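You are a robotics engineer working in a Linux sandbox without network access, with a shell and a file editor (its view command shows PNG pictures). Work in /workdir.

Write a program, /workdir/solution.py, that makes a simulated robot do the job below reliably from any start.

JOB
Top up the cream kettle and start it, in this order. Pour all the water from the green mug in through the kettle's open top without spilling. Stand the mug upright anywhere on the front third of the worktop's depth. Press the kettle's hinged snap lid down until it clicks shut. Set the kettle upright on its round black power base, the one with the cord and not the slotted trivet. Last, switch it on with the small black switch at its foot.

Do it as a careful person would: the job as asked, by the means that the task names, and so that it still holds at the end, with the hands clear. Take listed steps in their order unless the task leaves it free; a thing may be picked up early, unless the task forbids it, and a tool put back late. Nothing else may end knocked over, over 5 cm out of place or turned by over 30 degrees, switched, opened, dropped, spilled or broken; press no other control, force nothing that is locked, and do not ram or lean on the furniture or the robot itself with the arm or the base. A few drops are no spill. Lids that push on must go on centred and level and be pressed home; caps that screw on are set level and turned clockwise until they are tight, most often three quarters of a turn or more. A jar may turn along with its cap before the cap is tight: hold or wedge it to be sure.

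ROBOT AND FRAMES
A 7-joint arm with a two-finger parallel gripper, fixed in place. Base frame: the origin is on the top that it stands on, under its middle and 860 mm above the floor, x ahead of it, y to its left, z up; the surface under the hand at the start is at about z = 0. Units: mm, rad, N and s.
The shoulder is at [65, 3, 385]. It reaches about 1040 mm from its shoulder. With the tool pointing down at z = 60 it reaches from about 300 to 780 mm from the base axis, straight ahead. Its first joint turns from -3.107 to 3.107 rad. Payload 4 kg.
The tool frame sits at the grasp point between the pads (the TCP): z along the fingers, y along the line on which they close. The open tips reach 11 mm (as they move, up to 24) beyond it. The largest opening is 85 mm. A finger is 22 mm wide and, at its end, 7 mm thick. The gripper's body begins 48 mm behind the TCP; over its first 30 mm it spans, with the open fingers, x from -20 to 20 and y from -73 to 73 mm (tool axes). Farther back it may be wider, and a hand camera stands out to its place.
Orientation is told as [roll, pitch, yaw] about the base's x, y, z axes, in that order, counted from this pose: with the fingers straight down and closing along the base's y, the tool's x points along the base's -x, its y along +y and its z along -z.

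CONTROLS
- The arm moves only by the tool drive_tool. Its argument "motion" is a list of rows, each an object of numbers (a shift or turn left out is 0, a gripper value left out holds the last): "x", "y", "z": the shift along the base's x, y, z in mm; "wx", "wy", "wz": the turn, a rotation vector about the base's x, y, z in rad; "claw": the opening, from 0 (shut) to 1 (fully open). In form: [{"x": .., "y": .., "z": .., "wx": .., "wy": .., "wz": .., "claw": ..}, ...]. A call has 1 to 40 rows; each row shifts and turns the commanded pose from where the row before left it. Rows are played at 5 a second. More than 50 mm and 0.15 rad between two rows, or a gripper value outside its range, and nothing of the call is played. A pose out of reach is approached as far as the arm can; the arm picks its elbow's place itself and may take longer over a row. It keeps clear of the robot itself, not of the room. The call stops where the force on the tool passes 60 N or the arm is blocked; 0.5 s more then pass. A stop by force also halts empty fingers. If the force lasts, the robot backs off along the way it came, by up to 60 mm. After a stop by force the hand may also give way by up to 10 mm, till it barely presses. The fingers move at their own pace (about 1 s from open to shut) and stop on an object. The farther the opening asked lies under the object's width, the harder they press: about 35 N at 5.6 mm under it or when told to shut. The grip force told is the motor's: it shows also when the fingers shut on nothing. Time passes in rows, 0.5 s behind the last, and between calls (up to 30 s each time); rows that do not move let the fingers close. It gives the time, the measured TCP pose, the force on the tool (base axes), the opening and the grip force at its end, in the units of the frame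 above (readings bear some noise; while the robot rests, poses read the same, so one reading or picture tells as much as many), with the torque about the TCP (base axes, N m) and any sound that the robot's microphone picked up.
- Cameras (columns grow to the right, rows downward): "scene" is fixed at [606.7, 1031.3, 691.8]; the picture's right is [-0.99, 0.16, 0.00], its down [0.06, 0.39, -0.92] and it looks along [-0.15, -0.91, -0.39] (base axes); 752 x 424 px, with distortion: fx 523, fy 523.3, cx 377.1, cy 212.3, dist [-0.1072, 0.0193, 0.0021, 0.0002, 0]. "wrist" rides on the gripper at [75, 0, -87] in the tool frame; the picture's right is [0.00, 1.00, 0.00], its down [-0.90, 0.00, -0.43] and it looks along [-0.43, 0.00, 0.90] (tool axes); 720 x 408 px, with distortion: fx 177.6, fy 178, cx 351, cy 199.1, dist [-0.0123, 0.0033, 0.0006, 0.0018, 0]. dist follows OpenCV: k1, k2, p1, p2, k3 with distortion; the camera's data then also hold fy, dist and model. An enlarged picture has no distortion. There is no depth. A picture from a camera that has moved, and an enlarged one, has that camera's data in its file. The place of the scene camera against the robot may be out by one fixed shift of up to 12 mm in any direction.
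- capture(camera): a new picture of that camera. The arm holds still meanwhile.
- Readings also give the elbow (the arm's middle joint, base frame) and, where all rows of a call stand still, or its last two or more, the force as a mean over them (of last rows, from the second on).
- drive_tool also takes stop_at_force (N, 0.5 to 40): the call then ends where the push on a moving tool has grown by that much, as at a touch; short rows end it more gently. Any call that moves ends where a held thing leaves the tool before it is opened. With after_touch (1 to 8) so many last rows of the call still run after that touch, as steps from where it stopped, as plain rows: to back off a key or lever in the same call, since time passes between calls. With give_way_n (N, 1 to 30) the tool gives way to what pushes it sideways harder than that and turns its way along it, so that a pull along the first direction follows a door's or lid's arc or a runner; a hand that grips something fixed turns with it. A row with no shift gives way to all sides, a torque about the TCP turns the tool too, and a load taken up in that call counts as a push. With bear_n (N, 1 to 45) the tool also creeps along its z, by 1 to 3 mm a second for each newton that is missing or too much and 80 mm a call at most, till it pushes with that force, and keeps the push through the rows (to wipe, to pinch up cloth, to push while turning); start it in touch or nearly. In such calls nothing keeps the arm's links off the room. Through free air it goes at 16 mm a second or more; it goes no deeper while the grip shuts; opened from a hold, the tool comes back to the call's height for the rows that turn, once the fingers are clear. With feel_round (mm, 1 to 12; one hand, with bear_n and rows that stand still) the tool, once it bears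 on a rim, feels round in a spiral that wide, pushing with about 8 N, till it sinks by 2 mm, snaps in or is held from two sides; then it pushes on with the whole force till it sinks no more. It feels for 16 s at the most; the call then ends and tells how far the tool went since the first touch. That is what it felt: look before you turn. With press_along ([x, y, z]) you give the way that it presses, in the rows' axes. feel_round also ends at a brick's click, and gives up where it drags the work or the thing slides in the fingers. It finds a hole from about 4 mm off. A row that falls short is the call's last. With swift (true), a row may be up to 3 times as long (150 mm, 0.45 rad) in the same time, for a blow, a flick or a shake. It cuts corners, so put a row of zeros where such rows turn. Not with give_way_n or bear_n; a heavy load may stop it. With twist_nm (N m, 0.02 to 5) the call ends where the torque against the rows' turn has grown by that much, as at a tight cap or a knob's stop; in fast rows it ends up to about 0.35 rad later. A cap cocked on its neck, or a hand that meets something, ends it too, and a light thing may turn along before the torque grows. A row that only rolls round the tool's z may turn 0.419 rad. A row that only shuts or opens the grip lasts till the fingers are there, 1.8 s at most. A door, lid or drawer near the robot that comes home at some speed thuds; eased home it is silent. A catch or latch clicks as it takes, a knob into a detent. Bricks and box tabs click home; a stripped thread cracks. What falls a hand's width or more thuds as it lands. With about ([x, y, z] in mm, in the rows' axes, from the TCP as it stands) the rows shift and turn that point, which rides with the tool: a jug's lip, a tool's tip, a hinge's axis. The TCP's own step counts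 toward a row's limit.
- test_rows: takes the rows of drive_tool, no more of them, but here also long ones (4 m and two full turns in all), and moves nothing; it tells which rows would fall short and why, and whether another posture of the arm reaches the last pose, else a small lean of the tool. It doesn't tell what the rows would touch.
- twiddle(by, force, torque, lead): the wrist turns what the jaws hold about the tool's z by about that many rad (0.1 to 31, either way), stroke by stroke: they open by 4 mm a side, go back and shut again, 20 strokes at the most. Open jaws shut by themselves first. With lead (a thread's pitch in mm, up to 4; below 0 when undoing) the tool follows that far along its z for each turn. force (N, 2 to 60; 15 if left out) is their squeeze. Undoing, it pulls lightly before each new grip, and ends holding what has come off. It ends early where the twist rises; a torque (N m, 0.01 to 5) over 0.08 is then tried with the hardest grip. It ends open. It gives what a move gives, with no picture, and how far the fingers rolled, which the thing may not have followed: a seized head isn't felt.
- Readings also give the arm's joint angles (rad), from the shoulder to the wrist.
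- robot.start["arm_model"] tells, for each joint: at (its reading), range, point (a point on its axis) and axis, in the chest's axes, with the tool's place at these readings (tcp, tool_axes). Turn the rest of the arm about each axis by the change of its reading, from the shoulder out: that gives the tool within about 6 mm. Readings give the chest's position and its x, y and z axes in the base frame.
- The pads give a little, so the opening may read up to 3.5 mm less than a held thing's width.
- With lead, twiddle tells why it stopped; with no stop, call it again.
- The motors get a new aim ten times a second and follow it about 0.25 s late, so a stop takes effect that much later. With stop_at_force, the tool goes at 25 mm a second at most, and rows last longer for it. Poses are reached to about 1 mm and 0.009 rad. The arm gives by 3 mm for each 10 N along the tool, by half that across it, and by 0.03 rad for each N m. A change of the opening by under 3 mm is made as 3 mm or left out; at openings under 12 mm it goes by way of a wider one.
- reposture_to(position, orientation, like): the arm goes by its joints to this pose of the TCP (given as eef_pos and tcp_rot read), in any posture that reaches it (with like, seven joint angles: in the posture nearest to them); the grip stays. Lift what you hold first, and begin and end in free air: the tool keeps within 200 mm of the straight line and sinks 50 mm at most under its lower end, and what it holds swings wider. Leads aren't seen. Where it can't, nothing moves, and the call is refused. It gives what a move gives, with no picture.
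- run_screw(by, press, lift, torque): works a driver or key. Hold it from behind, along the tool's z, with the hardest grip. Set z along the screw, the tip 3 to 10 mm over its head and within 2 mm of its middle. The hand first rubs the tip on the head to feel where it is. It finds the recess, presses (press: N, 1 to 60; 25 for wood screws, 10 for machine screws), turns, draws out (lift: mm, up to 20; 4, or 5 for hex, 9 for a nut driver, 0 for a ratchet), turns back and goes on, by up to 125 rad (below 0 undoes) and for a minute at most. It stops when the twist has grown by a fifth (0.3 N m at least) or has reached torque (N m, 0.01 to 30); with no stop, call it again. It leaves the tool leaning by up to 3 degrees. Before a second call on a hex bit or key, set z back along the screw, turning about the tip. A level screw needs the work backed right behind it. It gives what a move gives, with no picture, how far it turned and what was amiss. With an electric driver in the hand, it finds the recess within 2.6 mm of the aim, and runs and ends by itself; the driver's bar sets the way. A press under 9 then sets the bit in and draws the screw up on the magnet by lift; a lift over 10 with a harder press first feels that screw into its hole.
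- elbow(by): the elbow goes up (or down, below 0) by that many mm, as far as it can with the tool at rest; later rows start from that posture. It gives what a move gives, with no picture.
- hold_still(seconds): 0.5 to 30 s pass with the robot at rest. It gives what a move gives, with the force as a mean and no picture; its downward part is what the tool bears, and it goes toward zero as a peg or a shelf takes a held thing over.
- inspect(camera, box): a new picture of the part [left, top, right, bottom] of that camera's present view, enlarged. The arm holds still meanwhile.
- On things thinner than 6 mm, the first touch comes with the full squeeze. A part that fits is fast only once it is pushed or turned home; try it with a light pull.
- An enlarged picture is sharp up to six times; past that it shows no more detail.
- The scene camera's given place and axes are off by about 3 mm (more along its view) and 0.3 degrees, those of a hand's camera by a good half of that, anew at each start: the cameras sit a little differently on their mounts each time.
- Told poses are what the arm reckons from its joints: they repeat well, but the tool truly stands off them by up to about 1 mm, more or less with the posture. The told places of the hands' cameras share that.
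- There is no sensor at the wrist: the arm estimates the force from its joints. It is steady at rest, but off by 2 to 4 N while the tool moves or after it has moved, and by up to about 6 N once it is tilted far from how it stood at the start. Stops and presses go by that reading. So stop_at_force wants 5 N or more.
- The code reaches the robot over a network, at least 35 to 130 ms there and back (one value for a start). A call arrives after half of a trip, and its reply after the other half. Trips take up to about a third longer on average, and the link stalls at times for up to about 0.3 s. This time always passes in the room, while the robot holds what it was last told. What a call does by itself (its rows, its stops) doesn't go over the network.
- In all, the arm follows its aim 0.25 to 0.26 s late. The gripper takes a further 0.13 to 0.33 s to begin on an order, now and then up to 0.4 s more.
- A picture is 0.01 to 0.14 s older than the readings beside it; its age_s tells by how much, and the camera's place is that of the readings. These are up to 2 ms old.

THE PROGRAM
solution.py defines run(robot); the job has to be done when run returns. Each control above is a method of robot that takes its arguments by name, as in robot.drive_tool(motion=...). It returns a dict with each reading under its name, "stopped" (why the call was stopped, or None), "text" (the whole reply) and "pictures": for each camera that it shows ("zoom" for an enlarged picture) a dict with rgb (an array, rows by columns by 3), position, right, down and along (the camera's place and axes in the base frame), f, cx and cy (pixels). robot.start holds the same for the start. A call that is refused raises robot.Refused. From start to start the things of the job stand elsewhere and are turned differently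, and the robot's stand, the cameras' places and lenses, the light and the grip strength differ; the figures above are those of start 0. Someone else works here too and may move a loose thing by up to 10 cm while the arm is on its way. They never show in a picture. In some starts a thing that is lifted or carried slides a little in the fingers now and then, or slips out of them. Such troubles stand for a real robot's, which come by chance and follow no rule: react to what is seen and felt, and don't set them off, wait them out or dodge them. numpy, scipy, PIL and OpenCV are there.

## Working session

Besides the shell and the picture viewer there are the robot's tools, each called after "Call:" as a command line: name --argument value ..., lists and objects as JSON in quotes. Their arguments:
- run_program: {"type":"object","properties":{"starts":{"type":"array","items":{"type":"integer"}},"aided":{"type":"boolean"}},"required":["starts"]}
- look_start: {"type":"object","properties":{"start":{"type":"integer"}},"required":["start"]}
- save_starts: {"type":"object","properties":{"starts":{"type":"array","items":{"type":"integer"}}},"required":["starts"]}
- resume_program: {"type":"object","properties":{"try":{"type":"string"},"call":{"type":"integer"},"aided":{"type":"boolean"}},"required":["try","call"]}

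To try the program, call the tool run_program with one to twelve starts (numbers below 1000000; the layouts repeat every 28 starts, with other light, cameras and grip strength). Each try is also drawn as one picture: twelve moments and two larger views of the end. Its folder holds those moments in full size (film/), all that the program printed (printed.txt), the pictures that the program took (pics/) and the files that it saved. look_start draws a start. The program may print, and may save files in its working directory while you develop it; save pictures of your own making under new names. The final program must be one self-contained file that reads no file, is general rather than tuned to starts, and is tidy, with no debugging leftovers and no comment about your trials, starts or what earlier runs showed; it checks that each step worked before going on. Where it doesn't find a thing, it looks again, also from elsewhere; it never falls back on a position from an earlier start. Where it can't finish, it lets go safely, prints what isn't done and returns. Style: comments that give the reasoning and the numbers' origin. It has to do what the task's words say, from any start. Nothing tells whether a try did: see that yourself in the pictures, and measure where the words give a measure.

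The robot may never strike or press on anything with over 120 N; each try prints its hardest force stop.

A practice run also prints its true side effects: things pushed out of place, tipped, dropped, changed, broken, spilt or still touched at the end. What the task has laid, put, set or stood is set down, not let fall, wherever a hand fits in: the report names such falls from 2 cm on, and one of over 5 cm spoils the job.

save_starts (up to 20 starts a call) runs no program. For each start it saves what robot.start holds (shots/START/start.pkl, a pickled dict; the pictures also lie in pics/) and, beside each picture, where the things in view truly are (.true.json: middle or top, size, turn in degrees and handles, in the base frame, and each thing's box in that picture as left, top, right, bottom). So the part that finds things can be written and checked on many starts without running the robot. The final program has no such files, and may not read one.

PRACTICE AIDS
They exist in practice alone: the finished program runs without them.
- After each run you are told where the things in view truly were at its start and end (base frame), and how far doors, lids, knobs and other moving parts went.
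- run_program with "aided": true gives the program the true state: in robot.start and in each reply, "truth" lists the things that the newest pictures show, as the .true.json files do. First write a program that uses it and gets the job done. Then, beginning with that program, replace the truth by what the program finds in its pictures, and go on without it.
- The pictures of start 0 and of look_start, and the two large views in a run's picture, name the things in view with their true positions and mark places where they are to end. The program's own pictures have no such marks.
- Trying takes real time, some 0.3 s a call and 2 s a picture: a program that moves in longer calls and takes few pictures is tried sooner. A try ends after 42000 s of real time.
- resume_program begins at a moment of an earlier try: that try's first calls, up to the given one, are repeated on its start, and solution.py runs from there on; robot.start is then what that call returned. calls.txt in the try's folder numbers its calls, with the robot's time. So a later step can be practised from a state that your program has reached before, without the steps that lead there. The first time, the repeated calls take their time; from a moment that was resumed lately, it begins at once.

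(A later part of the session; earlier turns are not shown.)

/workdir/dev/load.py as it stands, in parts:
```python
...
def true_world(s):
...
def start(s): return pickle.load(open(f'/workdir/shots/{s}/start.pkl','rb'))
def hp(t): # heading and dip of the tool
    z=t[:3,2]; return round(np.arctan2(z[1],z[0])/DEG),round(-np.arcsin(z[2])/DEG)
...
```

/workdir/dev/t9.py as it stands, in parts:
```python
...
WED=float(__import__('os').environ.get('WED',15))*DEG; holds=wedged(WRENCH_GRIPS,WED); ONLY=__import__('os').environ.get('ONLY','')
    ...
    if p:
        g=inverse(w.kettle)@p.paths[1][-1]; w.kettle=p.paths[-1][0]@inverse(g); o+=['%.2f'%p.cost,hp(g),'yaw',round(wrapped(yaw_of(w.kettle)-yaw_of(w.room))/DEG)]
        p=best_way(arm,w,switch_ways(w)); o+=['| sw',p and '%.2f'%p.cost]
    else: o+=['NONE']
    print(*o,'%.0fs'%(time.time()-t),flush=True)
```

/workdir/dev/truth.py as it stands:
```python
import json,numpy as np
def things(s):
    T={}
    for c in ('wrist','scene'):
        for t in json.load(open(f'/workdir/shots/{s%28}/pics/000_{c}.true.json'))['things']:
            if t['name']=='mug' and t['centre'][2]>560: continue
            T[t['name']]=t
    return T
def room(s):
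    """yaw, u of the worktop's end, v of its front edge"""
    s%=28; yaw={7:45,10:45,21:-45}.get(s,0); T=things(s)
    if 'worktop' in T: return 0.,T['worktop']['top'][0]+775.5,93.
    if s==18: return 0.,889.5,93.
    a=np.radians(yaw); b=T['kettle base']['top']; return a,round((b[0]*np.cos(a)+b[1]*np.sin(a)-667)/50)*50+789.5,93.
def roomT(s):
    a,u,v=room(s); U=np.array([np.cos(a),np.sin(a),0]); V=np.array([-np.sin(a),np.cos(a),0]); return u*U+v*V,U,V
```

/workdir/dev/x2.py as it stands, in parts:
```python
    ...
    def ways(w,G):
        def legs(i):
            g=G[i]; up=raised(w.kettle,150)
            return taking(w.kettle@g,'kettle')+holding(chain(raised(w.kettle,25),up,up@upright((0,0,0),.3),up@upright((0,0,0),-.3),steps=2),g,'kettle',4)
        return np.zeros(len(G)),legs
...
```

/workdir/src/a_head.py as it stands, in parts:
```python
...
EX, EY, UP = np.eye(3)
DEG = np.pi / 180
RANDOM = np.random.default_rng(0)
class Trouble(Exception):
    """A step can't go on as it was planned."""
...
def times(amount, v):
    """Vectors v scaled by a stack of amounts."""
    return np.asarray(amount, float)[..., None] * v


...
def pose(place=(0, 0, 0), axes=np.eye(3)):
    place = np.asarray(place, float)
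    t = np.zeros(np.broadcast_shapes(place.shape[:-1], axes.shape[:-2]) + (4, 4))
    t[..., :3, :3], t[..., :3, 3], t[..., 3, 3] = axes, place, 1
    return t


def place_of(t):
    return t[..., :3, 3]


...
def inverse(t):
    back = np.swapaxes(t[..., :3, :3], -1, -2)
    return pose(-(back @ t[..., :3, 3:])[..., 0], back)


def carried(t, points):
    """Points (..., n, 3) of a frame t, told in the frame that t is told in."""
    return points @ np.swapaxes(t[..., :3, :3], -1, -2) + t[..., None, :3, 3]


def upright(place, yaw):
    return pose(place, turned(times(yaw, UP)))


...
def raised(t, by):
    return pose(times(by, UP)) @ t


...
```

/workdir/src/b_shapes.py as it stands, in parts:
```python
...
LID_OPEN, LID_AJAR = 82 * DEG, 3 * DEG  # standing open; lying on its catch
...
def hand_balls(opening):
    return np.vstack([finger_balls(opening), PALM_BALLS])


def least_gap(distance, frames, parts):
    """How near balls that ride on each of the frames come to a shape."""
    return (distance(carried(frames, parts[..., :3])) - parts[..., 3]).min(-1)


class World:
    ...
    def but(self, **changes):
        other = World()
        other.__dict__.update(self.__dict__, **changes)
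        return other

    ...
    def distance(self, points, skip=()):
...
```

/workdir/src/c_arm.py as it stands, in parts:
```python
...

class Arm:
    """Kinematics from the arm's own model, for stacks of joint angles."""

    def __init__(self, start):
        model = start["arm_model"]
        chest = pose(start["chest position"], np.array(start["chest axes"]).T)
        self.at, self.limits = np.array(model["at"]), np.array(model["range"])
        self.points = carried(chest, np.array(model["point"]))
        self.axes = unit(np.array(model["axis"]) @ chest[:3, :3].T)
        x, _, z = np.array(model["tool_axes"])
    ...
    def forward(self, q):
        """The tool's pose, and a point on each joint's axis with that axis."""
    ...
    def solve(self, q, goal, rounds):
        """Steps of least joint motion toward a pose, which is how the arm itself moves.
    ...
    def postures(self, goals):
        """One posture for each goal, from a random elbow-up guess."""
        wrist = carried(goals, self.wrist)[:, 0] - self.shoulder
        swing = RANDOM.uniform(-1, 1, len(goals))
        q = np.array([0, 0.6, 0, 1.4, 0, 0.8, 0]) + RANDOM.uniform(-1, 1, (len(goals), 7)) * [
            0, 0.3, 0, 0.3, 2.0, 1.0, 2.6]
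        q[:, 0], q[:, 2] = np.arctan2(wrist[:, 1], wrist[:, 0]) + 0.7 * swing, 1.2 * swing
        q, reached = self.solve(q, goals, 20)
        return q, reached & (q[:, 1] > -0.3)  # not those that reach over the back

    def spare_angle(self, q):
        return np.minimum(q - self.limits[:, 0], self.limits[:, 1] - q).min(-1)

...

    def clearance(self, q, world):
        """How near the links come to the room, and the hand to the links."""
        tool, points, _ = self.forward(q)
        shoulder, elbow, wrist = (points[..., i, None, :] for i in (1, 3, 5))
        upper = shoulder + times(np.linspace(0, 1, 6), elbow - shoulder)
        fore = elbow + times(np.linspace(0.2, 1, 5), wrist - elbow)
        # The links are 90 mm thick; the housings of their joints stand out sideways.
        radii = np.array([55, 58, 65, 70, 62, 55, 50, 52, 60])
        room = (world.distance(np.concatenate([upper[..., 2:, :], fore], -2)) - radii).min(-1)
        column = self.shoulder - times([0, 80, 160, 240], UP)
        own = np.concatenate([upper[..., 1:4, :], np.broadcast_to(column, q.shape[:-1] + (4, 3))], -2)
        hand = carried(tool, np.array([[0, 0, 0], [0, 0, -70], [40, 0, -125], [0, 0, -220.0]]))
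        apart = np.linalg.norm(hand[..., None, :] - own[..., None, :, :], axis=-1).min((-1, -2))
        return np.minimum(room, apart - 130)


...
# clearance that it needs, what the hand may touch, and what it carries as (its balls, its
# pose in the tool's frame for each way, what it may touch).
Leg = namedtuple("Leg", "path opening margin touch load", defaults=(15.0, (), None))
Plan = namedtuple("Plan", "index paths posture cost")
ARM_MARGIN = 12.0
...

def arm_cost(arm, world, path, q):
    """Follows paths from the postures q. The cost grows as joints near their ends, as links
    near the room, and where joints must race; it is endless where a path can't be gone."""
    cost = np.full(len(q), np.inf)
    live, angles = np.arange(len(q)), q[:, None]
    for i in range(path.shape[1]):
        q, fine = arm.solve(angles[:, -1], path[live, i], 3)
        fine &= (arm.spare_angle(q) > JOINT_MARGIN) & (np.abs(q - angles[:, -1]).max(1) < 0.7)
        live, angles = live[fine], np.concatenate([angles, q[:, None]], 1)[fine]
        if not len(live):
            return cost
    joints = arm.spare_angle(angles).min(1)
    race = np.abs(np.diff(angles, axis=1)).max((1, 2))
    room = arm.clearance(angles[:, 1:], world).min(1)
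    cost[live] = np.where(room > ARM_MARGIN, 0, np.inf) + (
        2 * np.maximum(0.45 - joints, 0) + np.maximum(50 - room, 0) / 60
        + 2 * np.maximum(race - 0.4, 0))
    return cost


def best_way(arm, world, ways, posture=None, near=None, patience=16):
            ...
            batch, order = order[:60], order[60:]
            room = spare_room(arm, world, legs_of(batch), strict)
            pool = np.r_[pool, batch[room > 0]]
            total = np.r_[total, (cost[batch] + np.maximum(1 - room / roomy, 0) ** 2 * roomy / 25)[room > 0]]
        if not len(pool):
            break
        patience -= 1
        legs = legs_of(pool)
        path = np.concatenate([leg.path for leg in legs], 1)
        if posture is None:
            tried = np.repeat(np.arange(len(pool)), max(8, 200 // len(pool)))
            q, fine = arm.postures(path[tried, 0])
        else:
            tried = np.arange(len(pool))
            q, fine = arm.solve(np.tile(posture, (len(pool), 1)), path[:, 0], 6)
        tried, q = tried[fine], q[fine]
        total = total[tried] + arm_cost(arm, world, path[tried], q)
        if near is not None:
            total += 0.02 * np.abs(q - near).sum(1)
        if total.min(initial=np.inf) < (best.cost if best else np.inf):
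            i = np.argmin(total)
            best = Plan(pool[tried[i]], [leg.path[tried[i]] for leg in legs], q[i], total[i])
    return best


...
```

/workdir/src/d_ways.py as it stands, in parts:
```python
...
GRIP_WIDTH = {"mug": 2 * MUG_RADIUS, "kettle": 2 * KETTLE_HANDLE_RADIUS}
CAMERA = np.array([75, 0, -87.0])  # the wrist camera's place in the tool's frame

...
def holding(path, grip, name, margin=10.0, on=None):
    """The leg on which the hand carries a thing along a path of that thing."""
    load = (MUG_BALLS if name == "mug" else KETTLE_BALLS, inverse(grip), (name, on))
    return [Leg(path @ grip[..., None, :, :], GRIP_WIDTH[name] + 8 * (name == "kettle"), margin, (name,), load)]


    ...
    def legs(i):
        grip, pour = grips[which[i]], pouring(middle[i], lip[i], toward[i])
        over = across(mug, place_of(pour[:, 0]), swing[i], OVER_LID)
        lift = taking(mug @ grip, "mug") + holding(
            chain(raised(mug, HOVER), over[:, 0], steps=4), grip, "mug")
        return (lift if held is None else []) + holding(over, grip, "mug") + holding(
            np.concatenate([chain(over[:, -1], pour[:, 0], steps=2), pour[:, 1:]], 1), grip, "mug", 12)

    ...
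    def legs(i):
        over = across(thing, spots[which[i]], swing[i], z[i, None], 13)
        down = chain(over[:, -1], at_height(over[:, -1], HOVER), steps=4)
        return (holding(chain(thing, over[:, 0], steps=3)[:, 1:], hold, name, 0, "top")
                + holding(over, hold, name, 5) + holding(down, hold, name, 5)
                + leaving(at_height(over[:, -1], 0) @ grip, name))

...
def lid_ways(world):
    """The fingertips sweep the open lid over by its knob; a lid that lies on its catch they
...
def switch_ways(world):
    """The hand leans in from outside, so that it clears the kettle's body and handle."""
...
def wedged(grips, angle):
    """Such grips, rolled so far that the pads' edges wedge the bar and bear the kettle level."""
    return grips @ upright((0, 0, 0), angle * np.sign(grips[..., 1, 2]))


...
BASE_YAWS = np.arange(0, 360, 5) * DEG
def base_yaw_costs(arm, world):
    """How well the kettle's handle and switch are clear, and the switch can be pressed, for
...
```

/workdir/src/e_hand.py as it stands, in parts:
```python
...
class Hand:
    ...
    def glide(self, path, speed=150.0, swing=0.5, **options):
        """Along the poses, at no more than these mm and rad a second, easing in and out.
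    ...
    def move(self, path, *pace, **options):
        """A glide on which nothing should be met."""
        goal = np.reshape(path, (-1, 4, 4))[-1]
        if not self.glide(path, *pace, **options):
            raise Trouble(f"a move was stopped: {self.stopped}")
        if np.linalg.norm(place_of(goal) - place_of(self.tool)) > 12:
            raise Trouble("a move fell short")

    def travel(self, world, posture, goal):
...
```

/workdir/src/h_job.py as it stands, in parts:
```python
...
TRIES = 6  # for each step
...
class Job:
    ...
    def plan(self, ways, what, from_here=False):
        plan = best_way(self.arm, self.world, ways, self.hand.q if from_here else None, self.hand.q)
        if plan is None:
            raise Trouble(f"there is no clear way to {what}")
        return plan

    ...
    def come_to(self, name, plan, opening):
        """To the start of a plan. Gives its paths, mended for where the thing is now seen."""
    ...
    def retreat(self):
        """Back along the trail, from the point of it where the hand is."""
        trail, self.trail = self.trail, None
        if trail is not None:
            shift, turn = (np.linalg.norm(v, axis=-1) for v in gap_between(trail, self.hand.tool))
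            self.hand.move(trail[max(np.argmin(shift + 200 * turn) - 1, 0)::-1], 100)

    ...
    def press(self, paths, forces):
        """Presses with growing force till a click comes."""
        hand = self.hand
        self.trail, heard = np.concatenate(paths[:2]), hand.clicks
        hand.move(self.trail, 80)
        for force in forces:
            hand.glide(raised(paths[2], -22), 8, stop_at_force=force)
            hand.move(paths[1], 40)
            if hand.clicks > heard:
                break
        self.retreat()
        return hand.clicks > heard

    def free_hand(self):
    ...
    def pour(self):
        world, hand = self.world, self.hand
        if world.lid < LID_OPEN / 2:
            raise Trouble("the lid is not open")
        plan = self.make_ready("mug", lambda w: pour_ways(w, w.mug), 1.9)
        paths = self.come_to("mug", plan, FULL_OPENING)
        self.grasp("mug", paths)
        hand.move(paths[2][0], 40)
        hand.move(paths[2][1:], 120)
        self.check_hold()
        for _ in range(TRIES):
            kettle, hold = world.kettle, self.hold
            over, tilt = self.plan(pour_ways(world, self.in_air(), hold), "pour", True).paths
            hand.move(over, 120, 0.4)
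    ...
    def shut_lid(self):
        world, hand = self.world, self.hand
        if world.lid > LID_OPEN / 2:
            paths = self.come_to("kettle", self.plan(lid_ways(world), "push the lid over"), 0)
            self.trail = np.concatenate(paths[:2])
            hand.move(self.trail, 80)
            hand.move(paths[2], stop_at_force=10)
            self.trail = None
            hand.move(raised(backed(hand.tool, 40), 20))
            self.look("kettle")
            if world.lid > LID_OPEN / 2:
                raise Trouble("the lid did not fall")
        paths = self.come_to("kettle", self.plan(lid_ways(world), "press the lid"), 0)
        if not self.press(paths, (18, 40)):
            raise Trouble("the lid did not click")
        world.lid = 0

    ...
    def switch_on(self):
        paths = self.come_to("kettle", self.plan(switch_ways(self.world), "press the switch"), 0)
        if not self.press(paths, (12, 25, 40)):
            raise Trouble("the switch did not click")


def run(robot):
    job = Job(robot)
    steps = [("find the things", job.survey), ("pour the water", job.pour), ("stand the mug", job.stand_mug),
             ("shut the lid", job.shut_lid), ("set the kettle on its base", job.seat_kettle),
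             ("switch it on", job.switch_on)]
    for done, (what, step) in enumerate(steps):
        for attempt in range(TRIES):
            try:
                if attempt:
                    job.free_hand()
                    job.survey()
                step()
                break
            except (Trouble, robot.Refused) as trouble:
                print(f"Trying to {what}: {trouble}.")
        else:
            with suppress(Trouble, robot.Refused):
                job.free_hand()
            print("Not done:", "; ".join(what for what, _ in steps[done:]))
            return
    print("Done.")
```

```bash
cd /workdir; cut -c1-200 runs/019_start7/spy.txt | sed -n '1,32p;48,110p' | grep -v "hold\|captu" | head -90; ls runs/019_start13/film runs/019_start13 | tr '\n' ' '
```

```text
  11 grasp drive 40.5 [322 216 157] F [1 2 0] w 85.3 0   
  12 grasp drive 44.7 [320 221  66] F [-1  2  0] w 85.3 0   
  13 shift drive 46.4 [319 221  66] F [0 2 0] w 78.5 31   
  14 shift drive 48.2 [320 221  91] F [ 0  1 -5] w 78.5 30   [(mug, [[315, 203, 73], -106, 0])]
  17 shift drive 51.8 [294 212  91] F [ 1  0 -4] w 78.5 30   [(mug, [[307, 199, 72], -45, 1])]
  18 shift drive 53.6 [294 212  76] F [-1  1 -3] w 78.5 30   [(mug, [[307, 199, 57], -45, 0])]
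  19 shift drive 56.1 [294 212  66] F [ 0  0 -2] w 78.5 31 stopped in row 10: the force on the tool changed by as much   [(mug, [[307, 199, 48], -45, 0])]
  20 shift drive 57.3 [294 212  66] F [0 1 1] w 85.3 0   
  21 let_go drive 61.5 [302 213 156] F [ 1  1 -2] w 85.3 0   
  35 grasp drive 92.3 [272 297  85] F [ 1  0 -1] w 85.3 0   
  36 grasp drive 96.5 [292 217  50] F [-1  1  0] w 85.3 0   
  37 pour drive 98.4 [292 217  50] F [-1  0  0] w 77.2 31   [(mug, [[306, 198, 48], -45, 0])]
  38 pour drive 100.2 [293 217  75] F [ 0  1 -7] w 77.2 30   [(mug, [[307, 198, 73], -46, 0])]
  39 pour drive 103.9 [291 217 386] F [ 0  0 -6] w 77.2 30   [(mug, [[306, 198, 383], -45, 0])]
  42 pour drive 108.6 [477 493 384] F [ 1  1 -7] w 77.2 31   [(mug, [[500, 488, 381], -3, 1])]
  45 pour drive 112.4 [471 507 398] F [-1  2 -4] w 77.2 31   [(mug, [[492, 508, 388], 4, 45])]
  48 pour drive 117.3 [478 488 389] F [ 2  1 -3] w 77.2 30   [(mug, [[495, 501, 380], 30, 114])]
  52 retreat drive 125.9 [477 493 385] F [ 0  1 -4] w 77.2 30   [(mug, [[500, 489, 382], -3, 1])]
  55 put_down drive 134.8 [288 262  76] F [ 0  1 -2] w 77.2 30   [(mug, [[306, 247, 73], -33, 1])]
  56 put_down drive 136.4 [288 262  61] F [-3  2 -4] w 77.2 30   [(mug, [[306, 247, 58], -33, 1])]
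  57 put_down drive 139.2 [288 262  51] F [-1  0 -4] w 77.2 30 stopped in row 11: the force on the tool changed by as much   [(mug, [[306, 246, 48], -33, 1])]
  58 put_down drive 140.2 [288 262  51] F [-1  0 -1] w 85.3 0   [(mug, [[306, 247, 48], -34, 0])]
  59 let_go drive 144.4 [250 337  83] F [-1  0 -1] w 85.3 0   
  104 shift drive 222.8 [419 373 183] F [0 2 1] w 46.2 0   
  105 let_go drive 227.1 [414 367 274] F [ 0  0 -1] w 46.2 0   
  117 grasp drive 244.1 [345 400 167] F [-1  0 -1] w 46.2 0   
  118 grasp drive 248.3 [403 348 121] F [-2  1 -2] w 46.2 0   
  119 seat_kett drive 249.7 [403 348 120] F [ 2  3 -2] w 24.5 30   [(kettle, [[459, 420, 98], -130, 0])]
  120 seat_kett drive 252.6 [402 347 135] F [ -1   1 -15] w 33.7 31   [(kettle, [[464, 412, 104], -136, 4])]
  121 seat_kett drive 256.1 [404 350 273] F [  0   2 -18] w 36.0 31   [(kettle, [[465, 414, 240], -137, 6])]
  124 seat_kett drive 263.7 [837  35 256] F [  1   1 -14] w 37.7 30   [(kettle, [[841, 124, 224], -96, 5])]
  127 put_down drive 265.5 [807  28 180] F [ -2  -1 -14] w 38.4 31 stopped in row 4: the arm was blocked; the commanded pose is  [(kettle, [[812, 116, 145], -99, 9])]
  130 put_down drive 271.9 [585 200 286] F [  2   0 -15] w 23.1 31   [(mug, [[300, 245, 48], -42, 0]), (kettle, [[611, 186, 171], 133, 55])]
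  131 put_down drive 275.1 [398 364 282] F [ 0 -1  0] w 0.0 23 stopped in row 14: the held thing left the tool; the command  [(mug, [[263, 245, 48], -36, 0]), (kettle, [[483, 374, 137], 126, 33])]
  132 free_hand drive 279.1 [326 403 339] F [-1  0 -3] w 0.0 23   [(mug, [[257, 242, 48], -36, 0]), (kettle, [[428, 428, 98], -151, 0])]
  137 view drive 290.6 [454 315 423] F [-1  2 -1] w 84.7 0   
  156 come_to drive 319.5 [309 446 166] F [-1 -1 -2] w 45.9 0   
  159 grasp drive 321.1 [311 447 167] F [-1 -2 -2] w 45.9 0   
  160 grasp drive 325.2 [347 379 122] F [-2 -1 -2] w 45.9 0   
  161 seat_kett drive 326.9 [348 379 122] F [ 0 -1 -2] w 24.5 30   [(kettle, [[425, 427, 98], -150, 0])]
  162 seat_kett drive 329.7 [347 378 138] F [  1  -2 -18] w 36.0 29   [(kettle, [[426, 420, 104], -156, 3])]
  163 seat_kett drive 332.7 [348 380 271] F [  0   0 -17] w 36.7 29   [(kettle, [[426, 423, 237], -155, 3])]
  166 seat_kett drive 340.2 [746 108 280] F [ -1  -1 -16] w 38.1 29   [(kettle, [[827, 147, 249], -158, 2])]
  169 carry drive 343.4 [742 104 183] F [ -1   1 -17] w 38.1 29   [(kettle, [[825, 140, 150], -160, 2])]
  172 put_down drive 346.2 [727  93 190] F [  1   0 -18] w 36.7 28 stopped in row 6: the arm was blocked; the commanded pose is  [(kettle, [[806, 132, 152], -157, 5])]
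  175 put_down drive 355.2 [394 369 171] F [ -2  -1 -17] w 37.1 29   [(kettle, [[464, 427, 141], -144, 1])]
  176 put_down drive 357.0 [391 366 159] F [ -2   1 -17] w 37.1 29   [(kettle, [[462, 424, 131], -144, 2])]
  177 put_down drive 363.1 [390 366 127] F [  0   0 -13] w 37.7 29 stopped in row 21: the force on the tool changed by as much   [(kettle, [[460, 425, 100], -144, 3])]
  178 put_down drive 365.1 [390 365 126] F [-1  0 -2] w 51.7 0   [(kettle, [[463, 425, 98], -142, 0])]
  179 put_down drive 367.7 [381 358 122] F [-1  0 -2] w 52.0 1   
  180 put_down drive 368.9 [381 360 122] F [-1  2 -2] w 46.2 1   [(kettle, [[462, 424, 98], -142, 0])]
  181 let_go drive 373.1 [331 419 168] F [-2 -2 -2] w 45.9 0   [(kettle, [[460, 423, 98], -142, 0])]
  190 view drive 393.1 [470 331 506] F [0 1 0] w 84.7 0   
  208 come_to drive 421.0 [341 423 167] F [-2 -2  1] w 45.9 0   
  211 grasp drive 422.6 [340 424 166] F [-1 -2  0] w 45.9 0   
  212 grasp drive 426.9 [388 361 121] F [-1  1 -3] w 45.9 0   
  213 seat_kett drive 428.5 [388 361 122] F [ 0  1 -3] w 24.1 30   [(kettle, [[457, 422, 98], -141, 0])]
  214 seat_kett drive 431.3 [388 360 136] F [ -2  -1 -15] w 36.0 28   [(kettle, [[458, 417, 103], -145, 3])]
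  215 seat_kett drive 434.3 [387 362 272] F [ -1  -1 -18] w 38.1 29   [(kettle, [[456, 419, 237], -145, 3])]
  218 seat_kett drive 442.5 [815  27 155] F [ -3  -3 -11] w 36.7 27 stopped in row 31: the arm was blocked; the commanded pose i  [(kettle, [[830, 115, 122], -105, 5])]
  221 put_down drive 444.9 [804  24 157] F [ -3   0 -10] w 37.1 27 stopped in row 5: the arm was blocked; the commanded pose is  [(kettle, [[820, 112, 124], -107, 7])]
runs/019_start13: calls.txt film film.png look01.pkl look02.pkl look03.pkl look04.pkl look05.pkl look06.pkl look07.pkl look08.pkl look09.pkl look10.pkl look11.pkl look12.pkl look13.pkl look14.pkl look15.pkl look16.pkl looks pics printed.txt solution.py spy.txt  runs/019_start13/film: 00_0s.png 01_22s.png 02_31s.png 03_48s.png 04_60s.png 05_74s.png 06_84s.png 07_102s.png 08_103s.png 09_105s.png 10_107s.png 11_110s.png 
```

View /workdir/runs/019_start13/film.png

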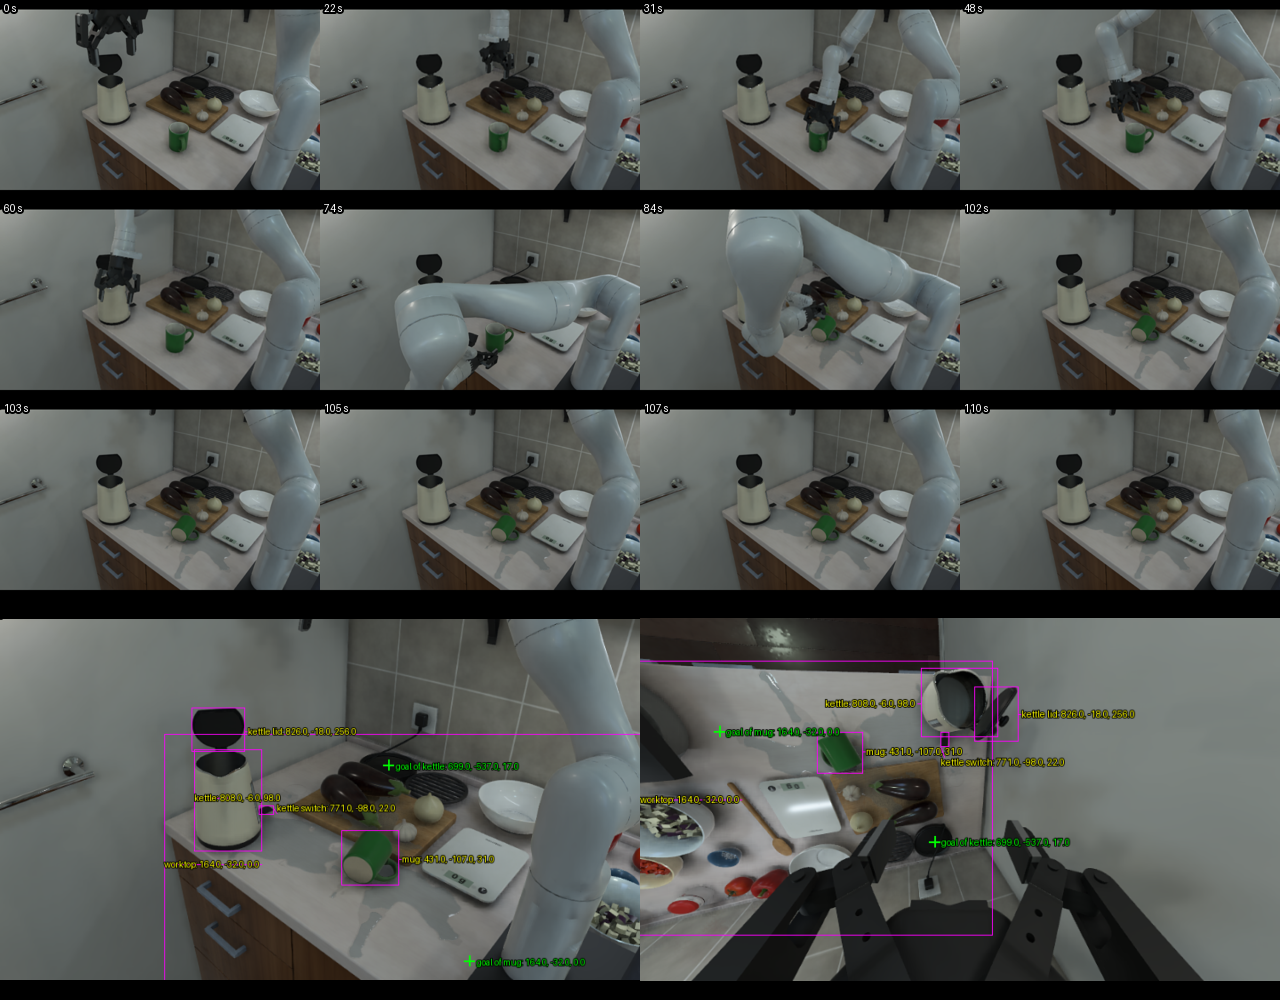

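```bash
cd /workdir; export OMP_NUM_THREADS=1 OPENBLAS_NUM_THREADS=1; python - <<'E'
def sub(f,a,b):
    s=open(f).read(); assert s.count(a)==1,(f,a,s.count(a)); open(f,'w').write(s.replace(a,b))
f='src/c_arm.py'
sub(f,'''class Arm:
''','''# The weights (N) of upper arm, forearm and hand in an arm of this build, how many joints bear
# each, and what the motors hold (N mm) with a little in hand. Beyond that the arm sinks.
LINK_WEIGHTS, BORNE_BY = [23.0, 16.0, 21.0], np.array([3, 5, 7, 7])
STRENGTH = np.array([35.5] * 4 + [8.3] * 3) * 1000


class Arm:
''')
sub(f,'''    def clearance(self, q, world):''','''    def strain(self, q, weight, centre):
        """The largest share of its strength that a motor needs for the arm and a load."""
        tool, points, axes = self.forward(q)
        shoulder, elbow, wrist = (points[..., i, :] for i in (1, 3, 5))
        lumps = (shoulder + 0.57 * (elbow - shoulder), elbow + 0.6 * (wrist - elbow),
                 wrist + 146 * tool[..., :3, 2], centre)
        torque = sum(times(w, np.arange(7) < joints) * np.cross(lump[..., None, :] - points, axes)[..., 2]
                     for lump, w, joints in zip(lumps, LINK_WEIGHTS + [weight], BORNE_BY))
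        return (np.abs(torque) / STRENGTH).max(-1)

    def clearance(self, q, world):''')
sub(f,'''# pose in the tool's frame for each way, what it may touch).
Leg = namedtuple("Leg", "path opening margin touch load", defaults=(15.0, (), None))''','''# pose in the tool's frame for each way, what it may touch), and how much that weighs.
Leg = namedtuple("Leg", "path opening margin touch load weight", defaults=(15.0, (), None, 0.0))''')
sub(f,'''def arm_cost(arm, world, path, q):
    """Follows paths from the postures q. The cost grows as joints near their ends, as links
    near the room, and where joints must race; it is endless where a path can't be gone."""
    cost = np.full(len(q), np.inf)
    live, angles = np.arange(len(q)), q[:, None]
    for i in range(path.shape[1]):
        q, fine = arm.solve(angles[:, -1], path[live, i], 3)''','''def arm_cost(arm, world, legs, ways, q, most_strain):
    """Follows these ways of the legs from the postures q. The cost grows as joints near their
    ends or their strength, as links near the room, and where joints must race; it is endless
    where a way can't be gone."""
    path = np.concatenate([leg.path for leg in legs], 1)[ways]
    cost = np.full(len(q), np.inf)
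    live, angles = np.arange(len(q)), q[:, None]
    for i in range(path.shape[1]):
        q, fine = arm.solve(angles[:, -1], path[live, i], 3)''')
sub(f,'''    cost[live] = np.where(room > ARM_MARGIN, 0, np.inf) + (
        2 * np.maximum(0.45 - joints, 0) + np.maximum(50 - room, 0) / 60
        + 2 * np.maximum(race - 0.4, 0))''','''    weight = np.concatenate([np.full(leg.path.shape[1], leg.weight) for leg in legs])
    loads = np.concatenate([leg.path @ leg.load[1][..., None, :, :] if leg.load else leg.path for leg in legs], 1)
    strain = arm.strain(angles[:, 1:], weight, place_of(loads[ways[live]] @ pose(60 * UP))).max(1)
    cost[live] = np.where((room > ARM_MARGIN) & (strain < most_strain), 0, np.inf) + (
        2 * np.maximum(0.45 - joints, 0) + np.maximum(50 - room, 0) / 60
        + 2 * np.maximum(race - 0.4, 0) + 8 * np.maximum(strain - 0.9, 0))''')
sub(f,'''        path = np.concatenate([leg.path for leg in legs], 1)
        if posture is None:
            tried = np.repeat(np.arange(len(pool)), max(8, 200 // len(pool)))
            q, fine = arm.postures(path[tried, 0])
        else:
            tried = np.arange(len(pool))
            q, fine = arm.solve(np.tile(posture, (len(pool), 1)), path[:, 0], 6)
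        tried, q = tried[fine], q[fine]
        total = total[tried] + arm_cost(arm, world, path[tried], q)''','''        if posture is None:
            tried = np.repeat(np.arange(len(pool)), max(8, 200 // len(pool)))
            q, fine = arm.postures(legs[0].path[tried, 0])
        else:
            tried = np.arange(len(pool))
            q, fine = arm.solve(np.tile(posture, (len(pool), 1)), legs[0].path[:, 0], 6)
        tried, q = tried[fine], q[fine]
        total = total[tried] + arm_cost(arm, world, legs, tried, q, 1.1 - 0.1 * strict)''')
f='src/d_ways.py'
sub(f,'''    return [Leg(path @ grip[..., None, :, :], GRIP_WIDTH[name] + 8 * (name == "kettle"), margin, (name,), load)]''',
'''    return [Leg(path @ grip[..., None, :, :], GRIP_WIDTH[name] + 8 * (name == "kettle"), margin, (name,),
                load, 0.0 if on else WEIGHT[name])]''')
sub(f,'''CAMERA = ''','''WEIGHT = {"mug": 6.0, "kettle": 17.0}  # when well filled
CAMERA = ''')
f='src/e_hand.py'
sub(f,'''        goal = np.reshape(path, (-1, 4, 4))[-1]
        if not self.glide(path, *pace, **options):
            raise Trouble(f"a move was stopped: {self.stopped}")
        if np.linalg.norm(place_of(goal) - place_of(self.tool)) > 12:
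            raise Trouble("a move fell short")
''','''        goal = np.reshape(path, (-1, 4, 4))[-1]
        if not self.glide(path, *pace, **options):
            raise Trouble(f"a move was stopped: {self.stopped}")
        if np.linalg.norm(place_of(goal) - place_of(self.tool)) > 12:
            raise Trouble("a move fell short")
''')
f='src/h_job.py'
sub(f,'''        """Presses with growing force till a click comes."""
        hand = self.hand
        self.trail, heard = np.concatenate(paths[:2]), hand.clicks
        hand.move(self.trail, 80)
        for force in forces:
            hand.glide(raised(paths[2], -22), 8, stop_at_force=force)
            hand.move(paths[1], 40)
            if hand.clicks > heard:
                break
        self.retreat()
        return hand.clicks > heard
''','''        """Presses with growing force till a click comes. The arm gives by up to 5 mm for each
        10 N, so it aims that much deeper; the last push is a plain one, of some 50 N."""
        hand = self.hand
        self.trail = np.concatenate(paths[:2])
        hand.move(self.trail, 80)
        for force in forces + [None]:
            hand.glide(raised(paths[2], -25), 8, **({"stop_at_force": force} if force else {}))
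            hand.glide(paths[1], 40)  # this only unloads the arm, where no stop has done so
            hand.move(paths[1], 40)
            if hand.clicks:
                break
        self.retreat()
''')
sub(f,'''        if world.lid > LID_OPEN / 2:
            paths = self.come_to("kettle", self.plan(lid_ways(world), "push the lid over"), 0)''','''        if world.lid > LID_OPEN / 2 and not hand.clicks:
            paths = self.come_to("kettle", self.plan(lid_ways(world), "push the lid over"), 0)''')
sub(f,'''        paths = self.come_to("kettle", self.plan(lid_ways(world), "press the lid"), 0)
        if not self.press(paths, (18, 40)):
            raise Trouble("the lid did not click")''','''        if not hand.clicks:
            self.press(self.come_to("kettle", self.plan(lid_ways(world), "press the lid"), 0), [18, 38])
        if not hand.clicks:
            raise Trouble("the lid did not click")''')
sub(f,'''        paths = self.come_to("kettle", self.plan(switch_ways(self.world), "press the switch"), 0)
        if not self.press(paths, (12, 25, 40)):
            raise Trouble("the switch did not click")''','''        world, hand = self.world, self.hand
        if not hand.clicks:
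            self.press(self.come_to("kettle", self.plan(switch_ways(world), "press the switch"), 0), [12, 25, 38])
        if not hand.clicks:
            raise Trouble("the switch did not click")''')
sub(f,'''        for attempt in range(TRIES):
''','''        job.hand.clicks = 0
        for attempt in range(TRIES):
''')
E
(ONLY=k WED=25 python dev/t9.py 0 $(seq 0 13) > /tmp/k1.txt 2>&1 &) ; ONLY=k WED=10 python dev/t9.py 0 $(seq 14 27) ; sleep 20; cat /tmp/k1.txt
```

```text
14 | yaws 35 KET - 1.16 (90, 21) yaw -175 | sw 0.55 2s
15 | yaws 32 KET shift#11 31mm -23deg c0.1 2.40 (90, 30) yaw -175 | sw 0.64 2s
16 | yaws 36 KET - 2.28 (90, 30) yaw -170 | sw 0.64 1s
17 | yaws 32 KET - 1.37 (90, 21) yaw -155 | sw 0.63 1s
18 | yaws 32 KET NOSHIFT NONE 7s
19 | yaws 32 KET shift#2 41mm 44deg c0.2 1.22 (90, 21) yaw -155 | sw 0.63 2s
20 | yaws 37 KET - 1.09 (90, 30) yaw -165 | sw 0.64 1s
21 | yaws 37 KET - 0.51 (90, 21) yaw -170 | sw 0.64 1s
22 | yaws 37 KET shift#0 91mm 81deg c0.3 0.86 (90, 30) yaw 175 | sw 0.38 1s
23 | yaws 35 KET shift#1 62mm -51deg c0.2 0.79 (90, 21) yaw -155 | sw 0.63 1s
24 | yaws 35 KET - 2.04 (90, 30) yaw -165 | sw 0.64 1s
25 | yaws 32 KET shift#0 13mm 70deg c0.2 1.56 (90, 21) yaw -155 | sw 0.63 1s
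26 | yaws 32 KET shift#12 116mm -51deg c1.7 2.06 (90, 30) yaw -170 | sw 0.64 2s
27 | yaws 35 KET shift#4 40mm 68deg c0.2 1.71 (90, 21) yaw -165 | sw 0.64 1s
0 | yaws 32 KET shift#0 33mm 5deg c0.0 1.79 (90, 21) yaw -155 | sw 0.63 1s
1 | yaws 36 KET shift#2 107mm 77deg c0.3 0.83 (90, 21) yaw -165 | sw 0.64 2s
2 | yaws 14 KET shift#0 35mm 29deg c0.1 1.29 (90, 21) yaw -155 | sw 0.83 1s
3 | yaws 37 KET - 0.56 (90, 21) yaw 175 | sw 0.38 1s
4 | yaws 35 KET shift#6 73mm -35deg c0.1 1.61 (90, 30) yaw -175 | sw 0.55 2s
5 | yaws 36 KET shift#0 45mm 77deg c0.3 1.06 (90, 21) yaw -165 | sw 0.64 1s
6 | yaws 21 KET NOSHIFT NONE 9s
7 | yaws 35 KET shift#4 56mm 94deg c0.3 2.04 (90, 30) yaw -165 | sw 0.64 2s
8 | yaws 32 KET shift#4 178mm 48deg c0.2 1.39 (90, 21) yaw -165 | sw 0.64 2s
9 | yaws 32 KET shift#2 45mm -45deg c0.2 1.75 (90, 21) yaw -165 | sw 0.64 1s
10 | yaws 35 KET - 1.54 (90, 30) yaw 175 | sw 0.46 1s
11 | yaws 35 KET shift#3 25mm -39deg c0.1 0.98 (90, 21) yaw -170 | sw 0.64 1s
12 | yaws 36 KET - 1.40 (90, 30) yaw -180 | sw 0.56 1s
13 | yaws 19 KET shift#7 115mm -24deg c1.6 1.66 (90, 30) yaw 175 | sw 0.65 1s
```

```bash
cd /workdir; export OMP_NUM_THREADS=1 OPENBLAS_NUM_THREADS=1; cat > dev/t16.py <<'E'
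exec(open('/workdir/dev/load.py').read())
for s in map(int,sys.argv[1:]):
    arm=Arm(start(s)); w=true_world(s); w.lid=0; w.mug=None; yc=base_yaw_costs(arm,w); holds=wedged(WRENCH_GRIPS,15*DEG); print('L',s,place_of(w.base))
    for yaw,c in list(zip(BASE_YAWS,yc))[::2]:
        if not np.isfinite(c): continue
        o=[]
        for hi,h in enumerate(holds):
            best=[]
            for z in (150,17):
                k=upright(place_of(w.base)+z*UP,yaw); T=k@h
                if least_gap(lambda p:w.distance(p,('kettle',)),T,hand_balls(40))<6: best=None; break
                q,f=arm.postures(np.tile(T,(300,1,1))); q=q[f]; q=q[(arm.spare_angle(q)>.16)]
                if len(q): q=q[arm.clearance(q,w.but(kettle=k))>15]
                if not len(q): best=None; break
                st=arm.strain(q,15,carried(k,np.array([[0,0,60.]]))[0])*35.5; i=st.argmin(); best.append('%.1f(q3 %.1f el %d)'%(st[i],q[i,2],arm.forward(q[i])[1][3,2]))
            if best: o.append((hp(h),*best))
        if o: print(round(yaw/DEG),'%.2f'%c,*o)
E
python dev/t16.py 6 18 0 | cut -c1-260; for s in 319 235 2 7 21 1 5 6 8 10; do grep "seat_kett" runs/019_start$s/spy.txt | head -4 | sed 's/.*F \[\([^]]*\)\].*/\1/' | awk '{printf "%s ",$3}'; echo " $s"; done
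```

```text
L 6 [ 784. -538.    0.]
170 0.40 ((90, 12), '38.4(q3 1.7 el 342)', '39.4(q3 1.8 el 255)') ((90, 21), '38.8(q3 1.6 el 375)', '39.3(q3 1.8 el 282)') ((90, 30), '39.5(q3 1.6 el 407)', '39.7(q3 1.7 el 316)')
180 0.43 ((90, 12), '35.9(q3 1.7 el 336)', '36.4(q3 1.8 el 234)') ((90, 21), '36.5(q3 1.6 el 373)', '36.8(q3 1.7 el 265)') ((90, 30), '37.5(q3 1.6 el 410)', '37.6(q3 1.7 el 300)')
190 0.37 ((90, 12), '34.8(q3 1.7 el 329)', '34.9(q3 1.8 el 217)') ((90, 21), '35.5(q3 1.6 el 375)', '35.6(q3 1.7 el 256)') ((90, 30), '36.7(q3 1.6 el 416)', '36.7(q3 1.7 el 292)')
200 0.35 ((90, 12), '34.9(q3 1.5 el 366)', '34.8(q3 1.6 el 234)') ((90, 21), '35.7(q3 1.5 el 411)', '36.0(q3 1.4 el 316)') ((90, 30), '36.9(q3 1.4 el 460)', '36.8(q3 1.8 el 264)')
L 18 [ 817. -482.    0.]
170 0.38 ((90, 12), '39.4(q3 1.7 el 342)', '40.8(q3 1.8 el 264)') ((90, 21), '39.7(q3 1.7 el 376)', '40.3(q3 1.8 el 288)') ((90, 30), '40.3(q3 1.6 el 407)', '40.5(q3 1.7 el 315)')
180 0.47 ((90, 12), '36.4(q3 1.7 el 334)', '36.9(q3 1.8 el 242)') ((90, 21), '36.9(q3 1.6 el 375)', '37.2(q3 1.8 el 269)') ((90, 30), '37.8(q3 1.6 el 410)', '37.9(q3 1.7 el 302)')
190 0.42 ((90, 12), '34.7(q3 1.7 el 330)', '34.9(q3 1.8 el 218)') ((90, 21), '35.4(q3 1.6 el 374)', '35.5(q3 1.7 el 257)') ((90, 30), '36.5(q3 1.6 el 410)', '36.5(q3 1.7 el 297)')
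200 0.45 ((90, 12), '34.3(q3 1.7 el 311)', '34.2(q3 1.8 el 206)') ((90, 21), '35.1(q3 1.6 el 375)', '35.1(q3 1.6 el 280)') ((90, 30), '36.3(q3 1.5 el 433)', '36.3(q3 1.6 el 301)')
210 0.38 ((90, 12), '34.9(q3 1.6 el 337)', '34.7(q3 1.7 el 210)') ((90, 21), '35.8(q3 1.5 el 393)', '35.6(q3 1.7 el 245)') ((90, 30), '37.0(q3 1.4 el 456)', '37.6(q3 1.3 el 383)')
220 0.40 ((90, 12), '36.4(q3 1.7 el 305)', '36.1(q3 1.7 el 206)') ((90, 21), '37.2(q3 1.5 el 399)', '37.0(q3 1.6 el 263)') ((90, 30), '38.3(q3 1.5 el 446)', '38.3(q3 1.6 el 319)')
230 0.37 ((90, 12), '37.3(q3 -1.6 el 342)', '37.3(q3 -1.7 el 227)') ((90, 21), '38.0(q3 -1.5 el 397)', '38.1(q3 -1.7 el 258)') ((90, 30), '39.3(q3 -1.3 el 472)', '39.2(q3 -1.6 el 301)')
240 0.36 ((90, 12), '38.1(q3 -1.6 el 345)', '38.3(q3 -1.7 el 239)') ((90, 21), '39.2(q3 -1.8 el 327)', '39.1(q3 -1.6 el 289)') ((90, 30), '41.4(q3 -0.7 el 537)', '40.4(q3 -1.4 el 352)')
250 0.36 ((90, 12), '39.9(q3 -1.5 el 367)', '40.4(q3 -1.7 el 255)') ((90, 30), '44.3(q3 1.5 el 425)', '42.3(q3 -1.6 el 326)')
L 0 [ 767. -496.    0.]
160 0.39 ((90, 21), '39.0(q3 1.7 el 376)', '39.7(q3 1.8 el 288)') ((90, 30), '39.3(q3 1.6 el 406)', '39.5(q3 1.7 el 315)')
170 0.47 ((90, 21), '35.6(q3 1.6 el 375)', '35.9(q3 1.7 el 272)') ((90, 30), '36.2(q3 1.6 el 410)', '36.3(q3 1.7 el 304)')
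180 0.54 ((90, 21), '33.5(q3 1.6 el 374)', '33.5(q3 1.7 el 255)') ((90, 30), '34.4(q3 1.6 el 415)', '34.4(q3 1.7 el 292)')
190 0.65 ((90, 12), '31.8(q3 1.7 el 320)', '31.6(q3 1.8 el 200)') ((90, 21), '32.5(q3 1.6 el 370)', '32.4(q3 1.7 el 241)') ((90, 30), '33.6(q3 1.6 el 419)', '33.6(q3 1.6 el 311)')
200 0.58 ((90, 12), '31.9(q3 1.5 el 356)', '31.8(q3 1.5 el 252)') ((90, 21), '33.2(q3 1.3 el 467)', '33.1(q3 1.4 el 321)') ((90, 30), '33.9(q3 1.4 el 474)', '33.8(q3 1.6 el 315)')
210 0.38 ((90, 12), '32.8(q3 1.6 el 322)', '32.3(q3 1.7 el 199)') ((90, 21), '33.7(q3 1.5 el 404)', '33.3(q3 1.7 el 242)') ((90, 30), '35.3(q3 1.2 el 515)', '34.8(q3 1.5 el 323)')
220 0.36 ((90, 12), '34.5(q3 1.7 el 306)', '34.0(q3 1.7 el 203)') ((90, 21), '35.3(q3 1.7 el 358)', '34.9(q3 1.7 el 238)') ((90, 30), '36.4(q3 -1.4 el 446)', '36.5(q3 -1.5 el 316)')
-1 -13 -15 -16  319
-4 -19 -20 -19  235
0 -14 -17 -18  2
-2 -15 -18 -14  7
2 -14 -14 -14  21
0 -15 -17 -16  1
2 -15 -15 -17  5
-3 -18 -19 -20  6
0 -18 -17 -15  8
-1 -15 -15 -14  10
```

```bash
cd /workdir; export OMP_NUM_THREADS=1 OPENBLAS_NUM_THREADS=1; python - <<'E'
def sub(f,a,b):
    s=open(f).read(); assert s.count(a)==1,(f,a,s.count(a)); open(f,'w').write(s.replace(a,b))
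f='src/c_arm.py'
sub(f,"STRENGTH = np.array([35.5] * 4 + [8.3] * 3) * 1000","STRENGTH = np.array([36.0] * 4 + [8.3] * 3) * 1000")
sub(f,"what the motors hold (N mm) with a little in hand. Beyond that the arm sinks.","what the motors hold (N mm) by this reckoning. Beyond that the arm sinks.")
sub(f,"+ 8 * np.maximum(strain - 0.9, 0))","+ np.maximum((strain - 0.88) / 0.11, 0) ** 2)")
sub(f,"1.1 - 0.1 * strict","1.04 - 0.04 * strict")
sub(f,"swing = RANDOM.uniform(-1, 1, len(goals))","swing = RANDOM.uniform(-1.45, 1.45, len(goals))")
sub(f,"q = np.array([0, 0.6, 0, 1.4, 0, 0.8, 0]) + RANDOM.uniform(-1, 1, (len(goals), 7)) * [\n            0, 0.3, 0, 0.3, 2.0, 1.0, 2.6]",
 "q = np.array([0, 0.6, 0, 1.4, 0, 0.8, 0]) + RANDOM.uniform(-1, 1, (len(goals), 7)) * [\n            0, 0.3, 0, 0.3, 2.0, 1.0, 2.6]\n        q[:, 1] += 0.35 * swing ** 2")
sub('src/d_ways.py','{"mug": 6.0, "kettle": 17.0}  # when well filled','{"mug": 6.0, "kettle": 15.0}  # with their water, as the arm feels them')
E
cat >> dev/t9.py <<'E'
E
python - <<'E'
s=open('/workdir/dev/t9.py').read()
s=s.replace("""        g=inverse(w.kettle)@p.paths[1][-1]; w.kettle=p.paths[-1][0]@inverse(g); o+=""","""        g=inverse(w.kettle)@p.paths[1][-1]; w.kettle=p.paths[-1][0]@inverse(g)
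        q=p.posture; st=0
        for T in np.concatenate(p.paths[:5]): q=arm.solve(q,T,4)[0]; st=max(st,arm.strain(q,15,place_of(T@inverse(wedged(g,WED)))+60*UP))
        o+=['st %.1f'%(36*st)]; o+=""")
open('/workdir/dev/t9.py','w').write(s)
E
(ONLY=k WED=25 python dev/t9.py 0 $(seq 0 13) > /tmp/k1.txt 2>&1 &) ; ONLY=k WED=10 python dev/t9.py 0 $(seq 14 27) ; sleep 15; cat /tmp/k1.txt
```

```text
14 | yaws 35 KET - st 35.4 0.92 (90, 21) yaw -155 | sw 0.63 1s
15 | yaws 32 KET shift#14 31mm -23deg c0.1 st 34.1 1.67 (90, 30) yaw -170 | sw 0.64 2s
16 | yaws 36 KET - st 34.4 1.64 (90, 30) yaw -180 | sw 0.56 1s
17 | yaws 32 KET - st 35.5 0.96 (90, 21) yaw -155 | sw 0.63 1s
18 | yaws 32 KET shift#11 57mm -94deg c0.3 st 35.4 1.64 (90, 21) yaw -165 | sw 0.46 2s
19 | yaws 32 KET shift#0 41mm 19deg c0.1 st 33.5 1.24 (90, 21) yaw -155 | sw 0.63 1s
20 | yaws 37 KET - st 32.7 0.95 (90, 30) yaw -150 | sw 0.59 1s
21 | yaws 37 KET - st 31.4 0.50 (90, 21) yaw -175 | sw 0.56 1s
22 | yaws 37 KET shift#1 91mm 106deg c0.4 st 29.7 0.49 (90, 21) yaw -155 | sw 0.63 1s
23 | yaws 35 KET shift#2 24mm 39deg c0.1 st 32.3 1.06 (90, 30) yaw -170 | sw 0.64 1s
24 | yaws 35 KET - st 34.1 1.71 (90, 30) yaw -165 | sw 0.64 1s
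25 | yaws 32 KET shift#0 21mm 70deg c0.2 st 34.1 1.39 (90, 21) yaw -150 | sw 0.59 1s
26 | yaws 32 KET shift#0 116mm -21deg c1.6 st 36.3 2.27 (90, 30) yaw -165 | sw 0.64 1s
27 | yaws 35 KET shift#3 40mm 38deg c0.1 st 31.8 1.07 (90, 30) yaw -175 | sw 0.55 1s
0 | yaws 32 KET shift#0 33mm 5deg c0.0 st 34.0 1.35 (90, 21) yaw -155 | sw 0.63 1s
1 | yaws 36 KET shift#2 107mm 77deg c0.3 st 30.9 0.83 (90, 21) yaw -165 | sw 0.64 1s
2 | yaws 14 KET shift#0 35mm 29deg c0.1 st 31.8 1.08 (90, 30) yaw -155 | sw 0.83 1s
3 | yaws 37 KET - st 31.1 0.56 (90, 21) yaw 170 | sw 0.44 1s
4 | yaws 35 KET shift#3 73mm -35deg c0.1 st 34.3 1.29 (90, 30) yaw 165 | sw 0.41 2s
5 | yaws 36 KET shift#0 45mm 77deg c0.3 st 30.8 1.00 (90, 21) yaw -170 | sw 0.64 1s
6 | yaws 21 KET - st 35.0 1.51 (90, 12) yaw -160 | sw 0.59 1s
7 | yaws 35 KET shift#2 46mm 94deg c0.3 st 34.8 1.53 (90, 21) yaw -180 | sw 0.56 2s
8 | yaws 32 KET shift#0 178mm 23deg c0.1 st 33.9 0.85 (90, 21) yaw -165 | sw 0.64 1s
9 | yaws 32 KET shift#1 68mm -45deg c0.2 st 33.7 1.04 (90, 21) yaw -155 | sw 0.63 1s
10 | yaws 35 KET - st 32.7 1.18 (90, 30) yaw -175 | sw 0.55 1s
11 | yaws 35 KET shift#2 59mm -39deg c0.1 st 31.2 0.95 (90, 21) yaw -170 | sw 0.64 1s
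12 | yaws 36 KET - st 33.2 1.17 (90, 30) yaw -180 | sw 0.56 1s
13 | yaws 19 KET shift#6 115mm 6deg c1.6 st 35.0 2.46 (90, 21) yaw -160 | sw 0.48 1s
```

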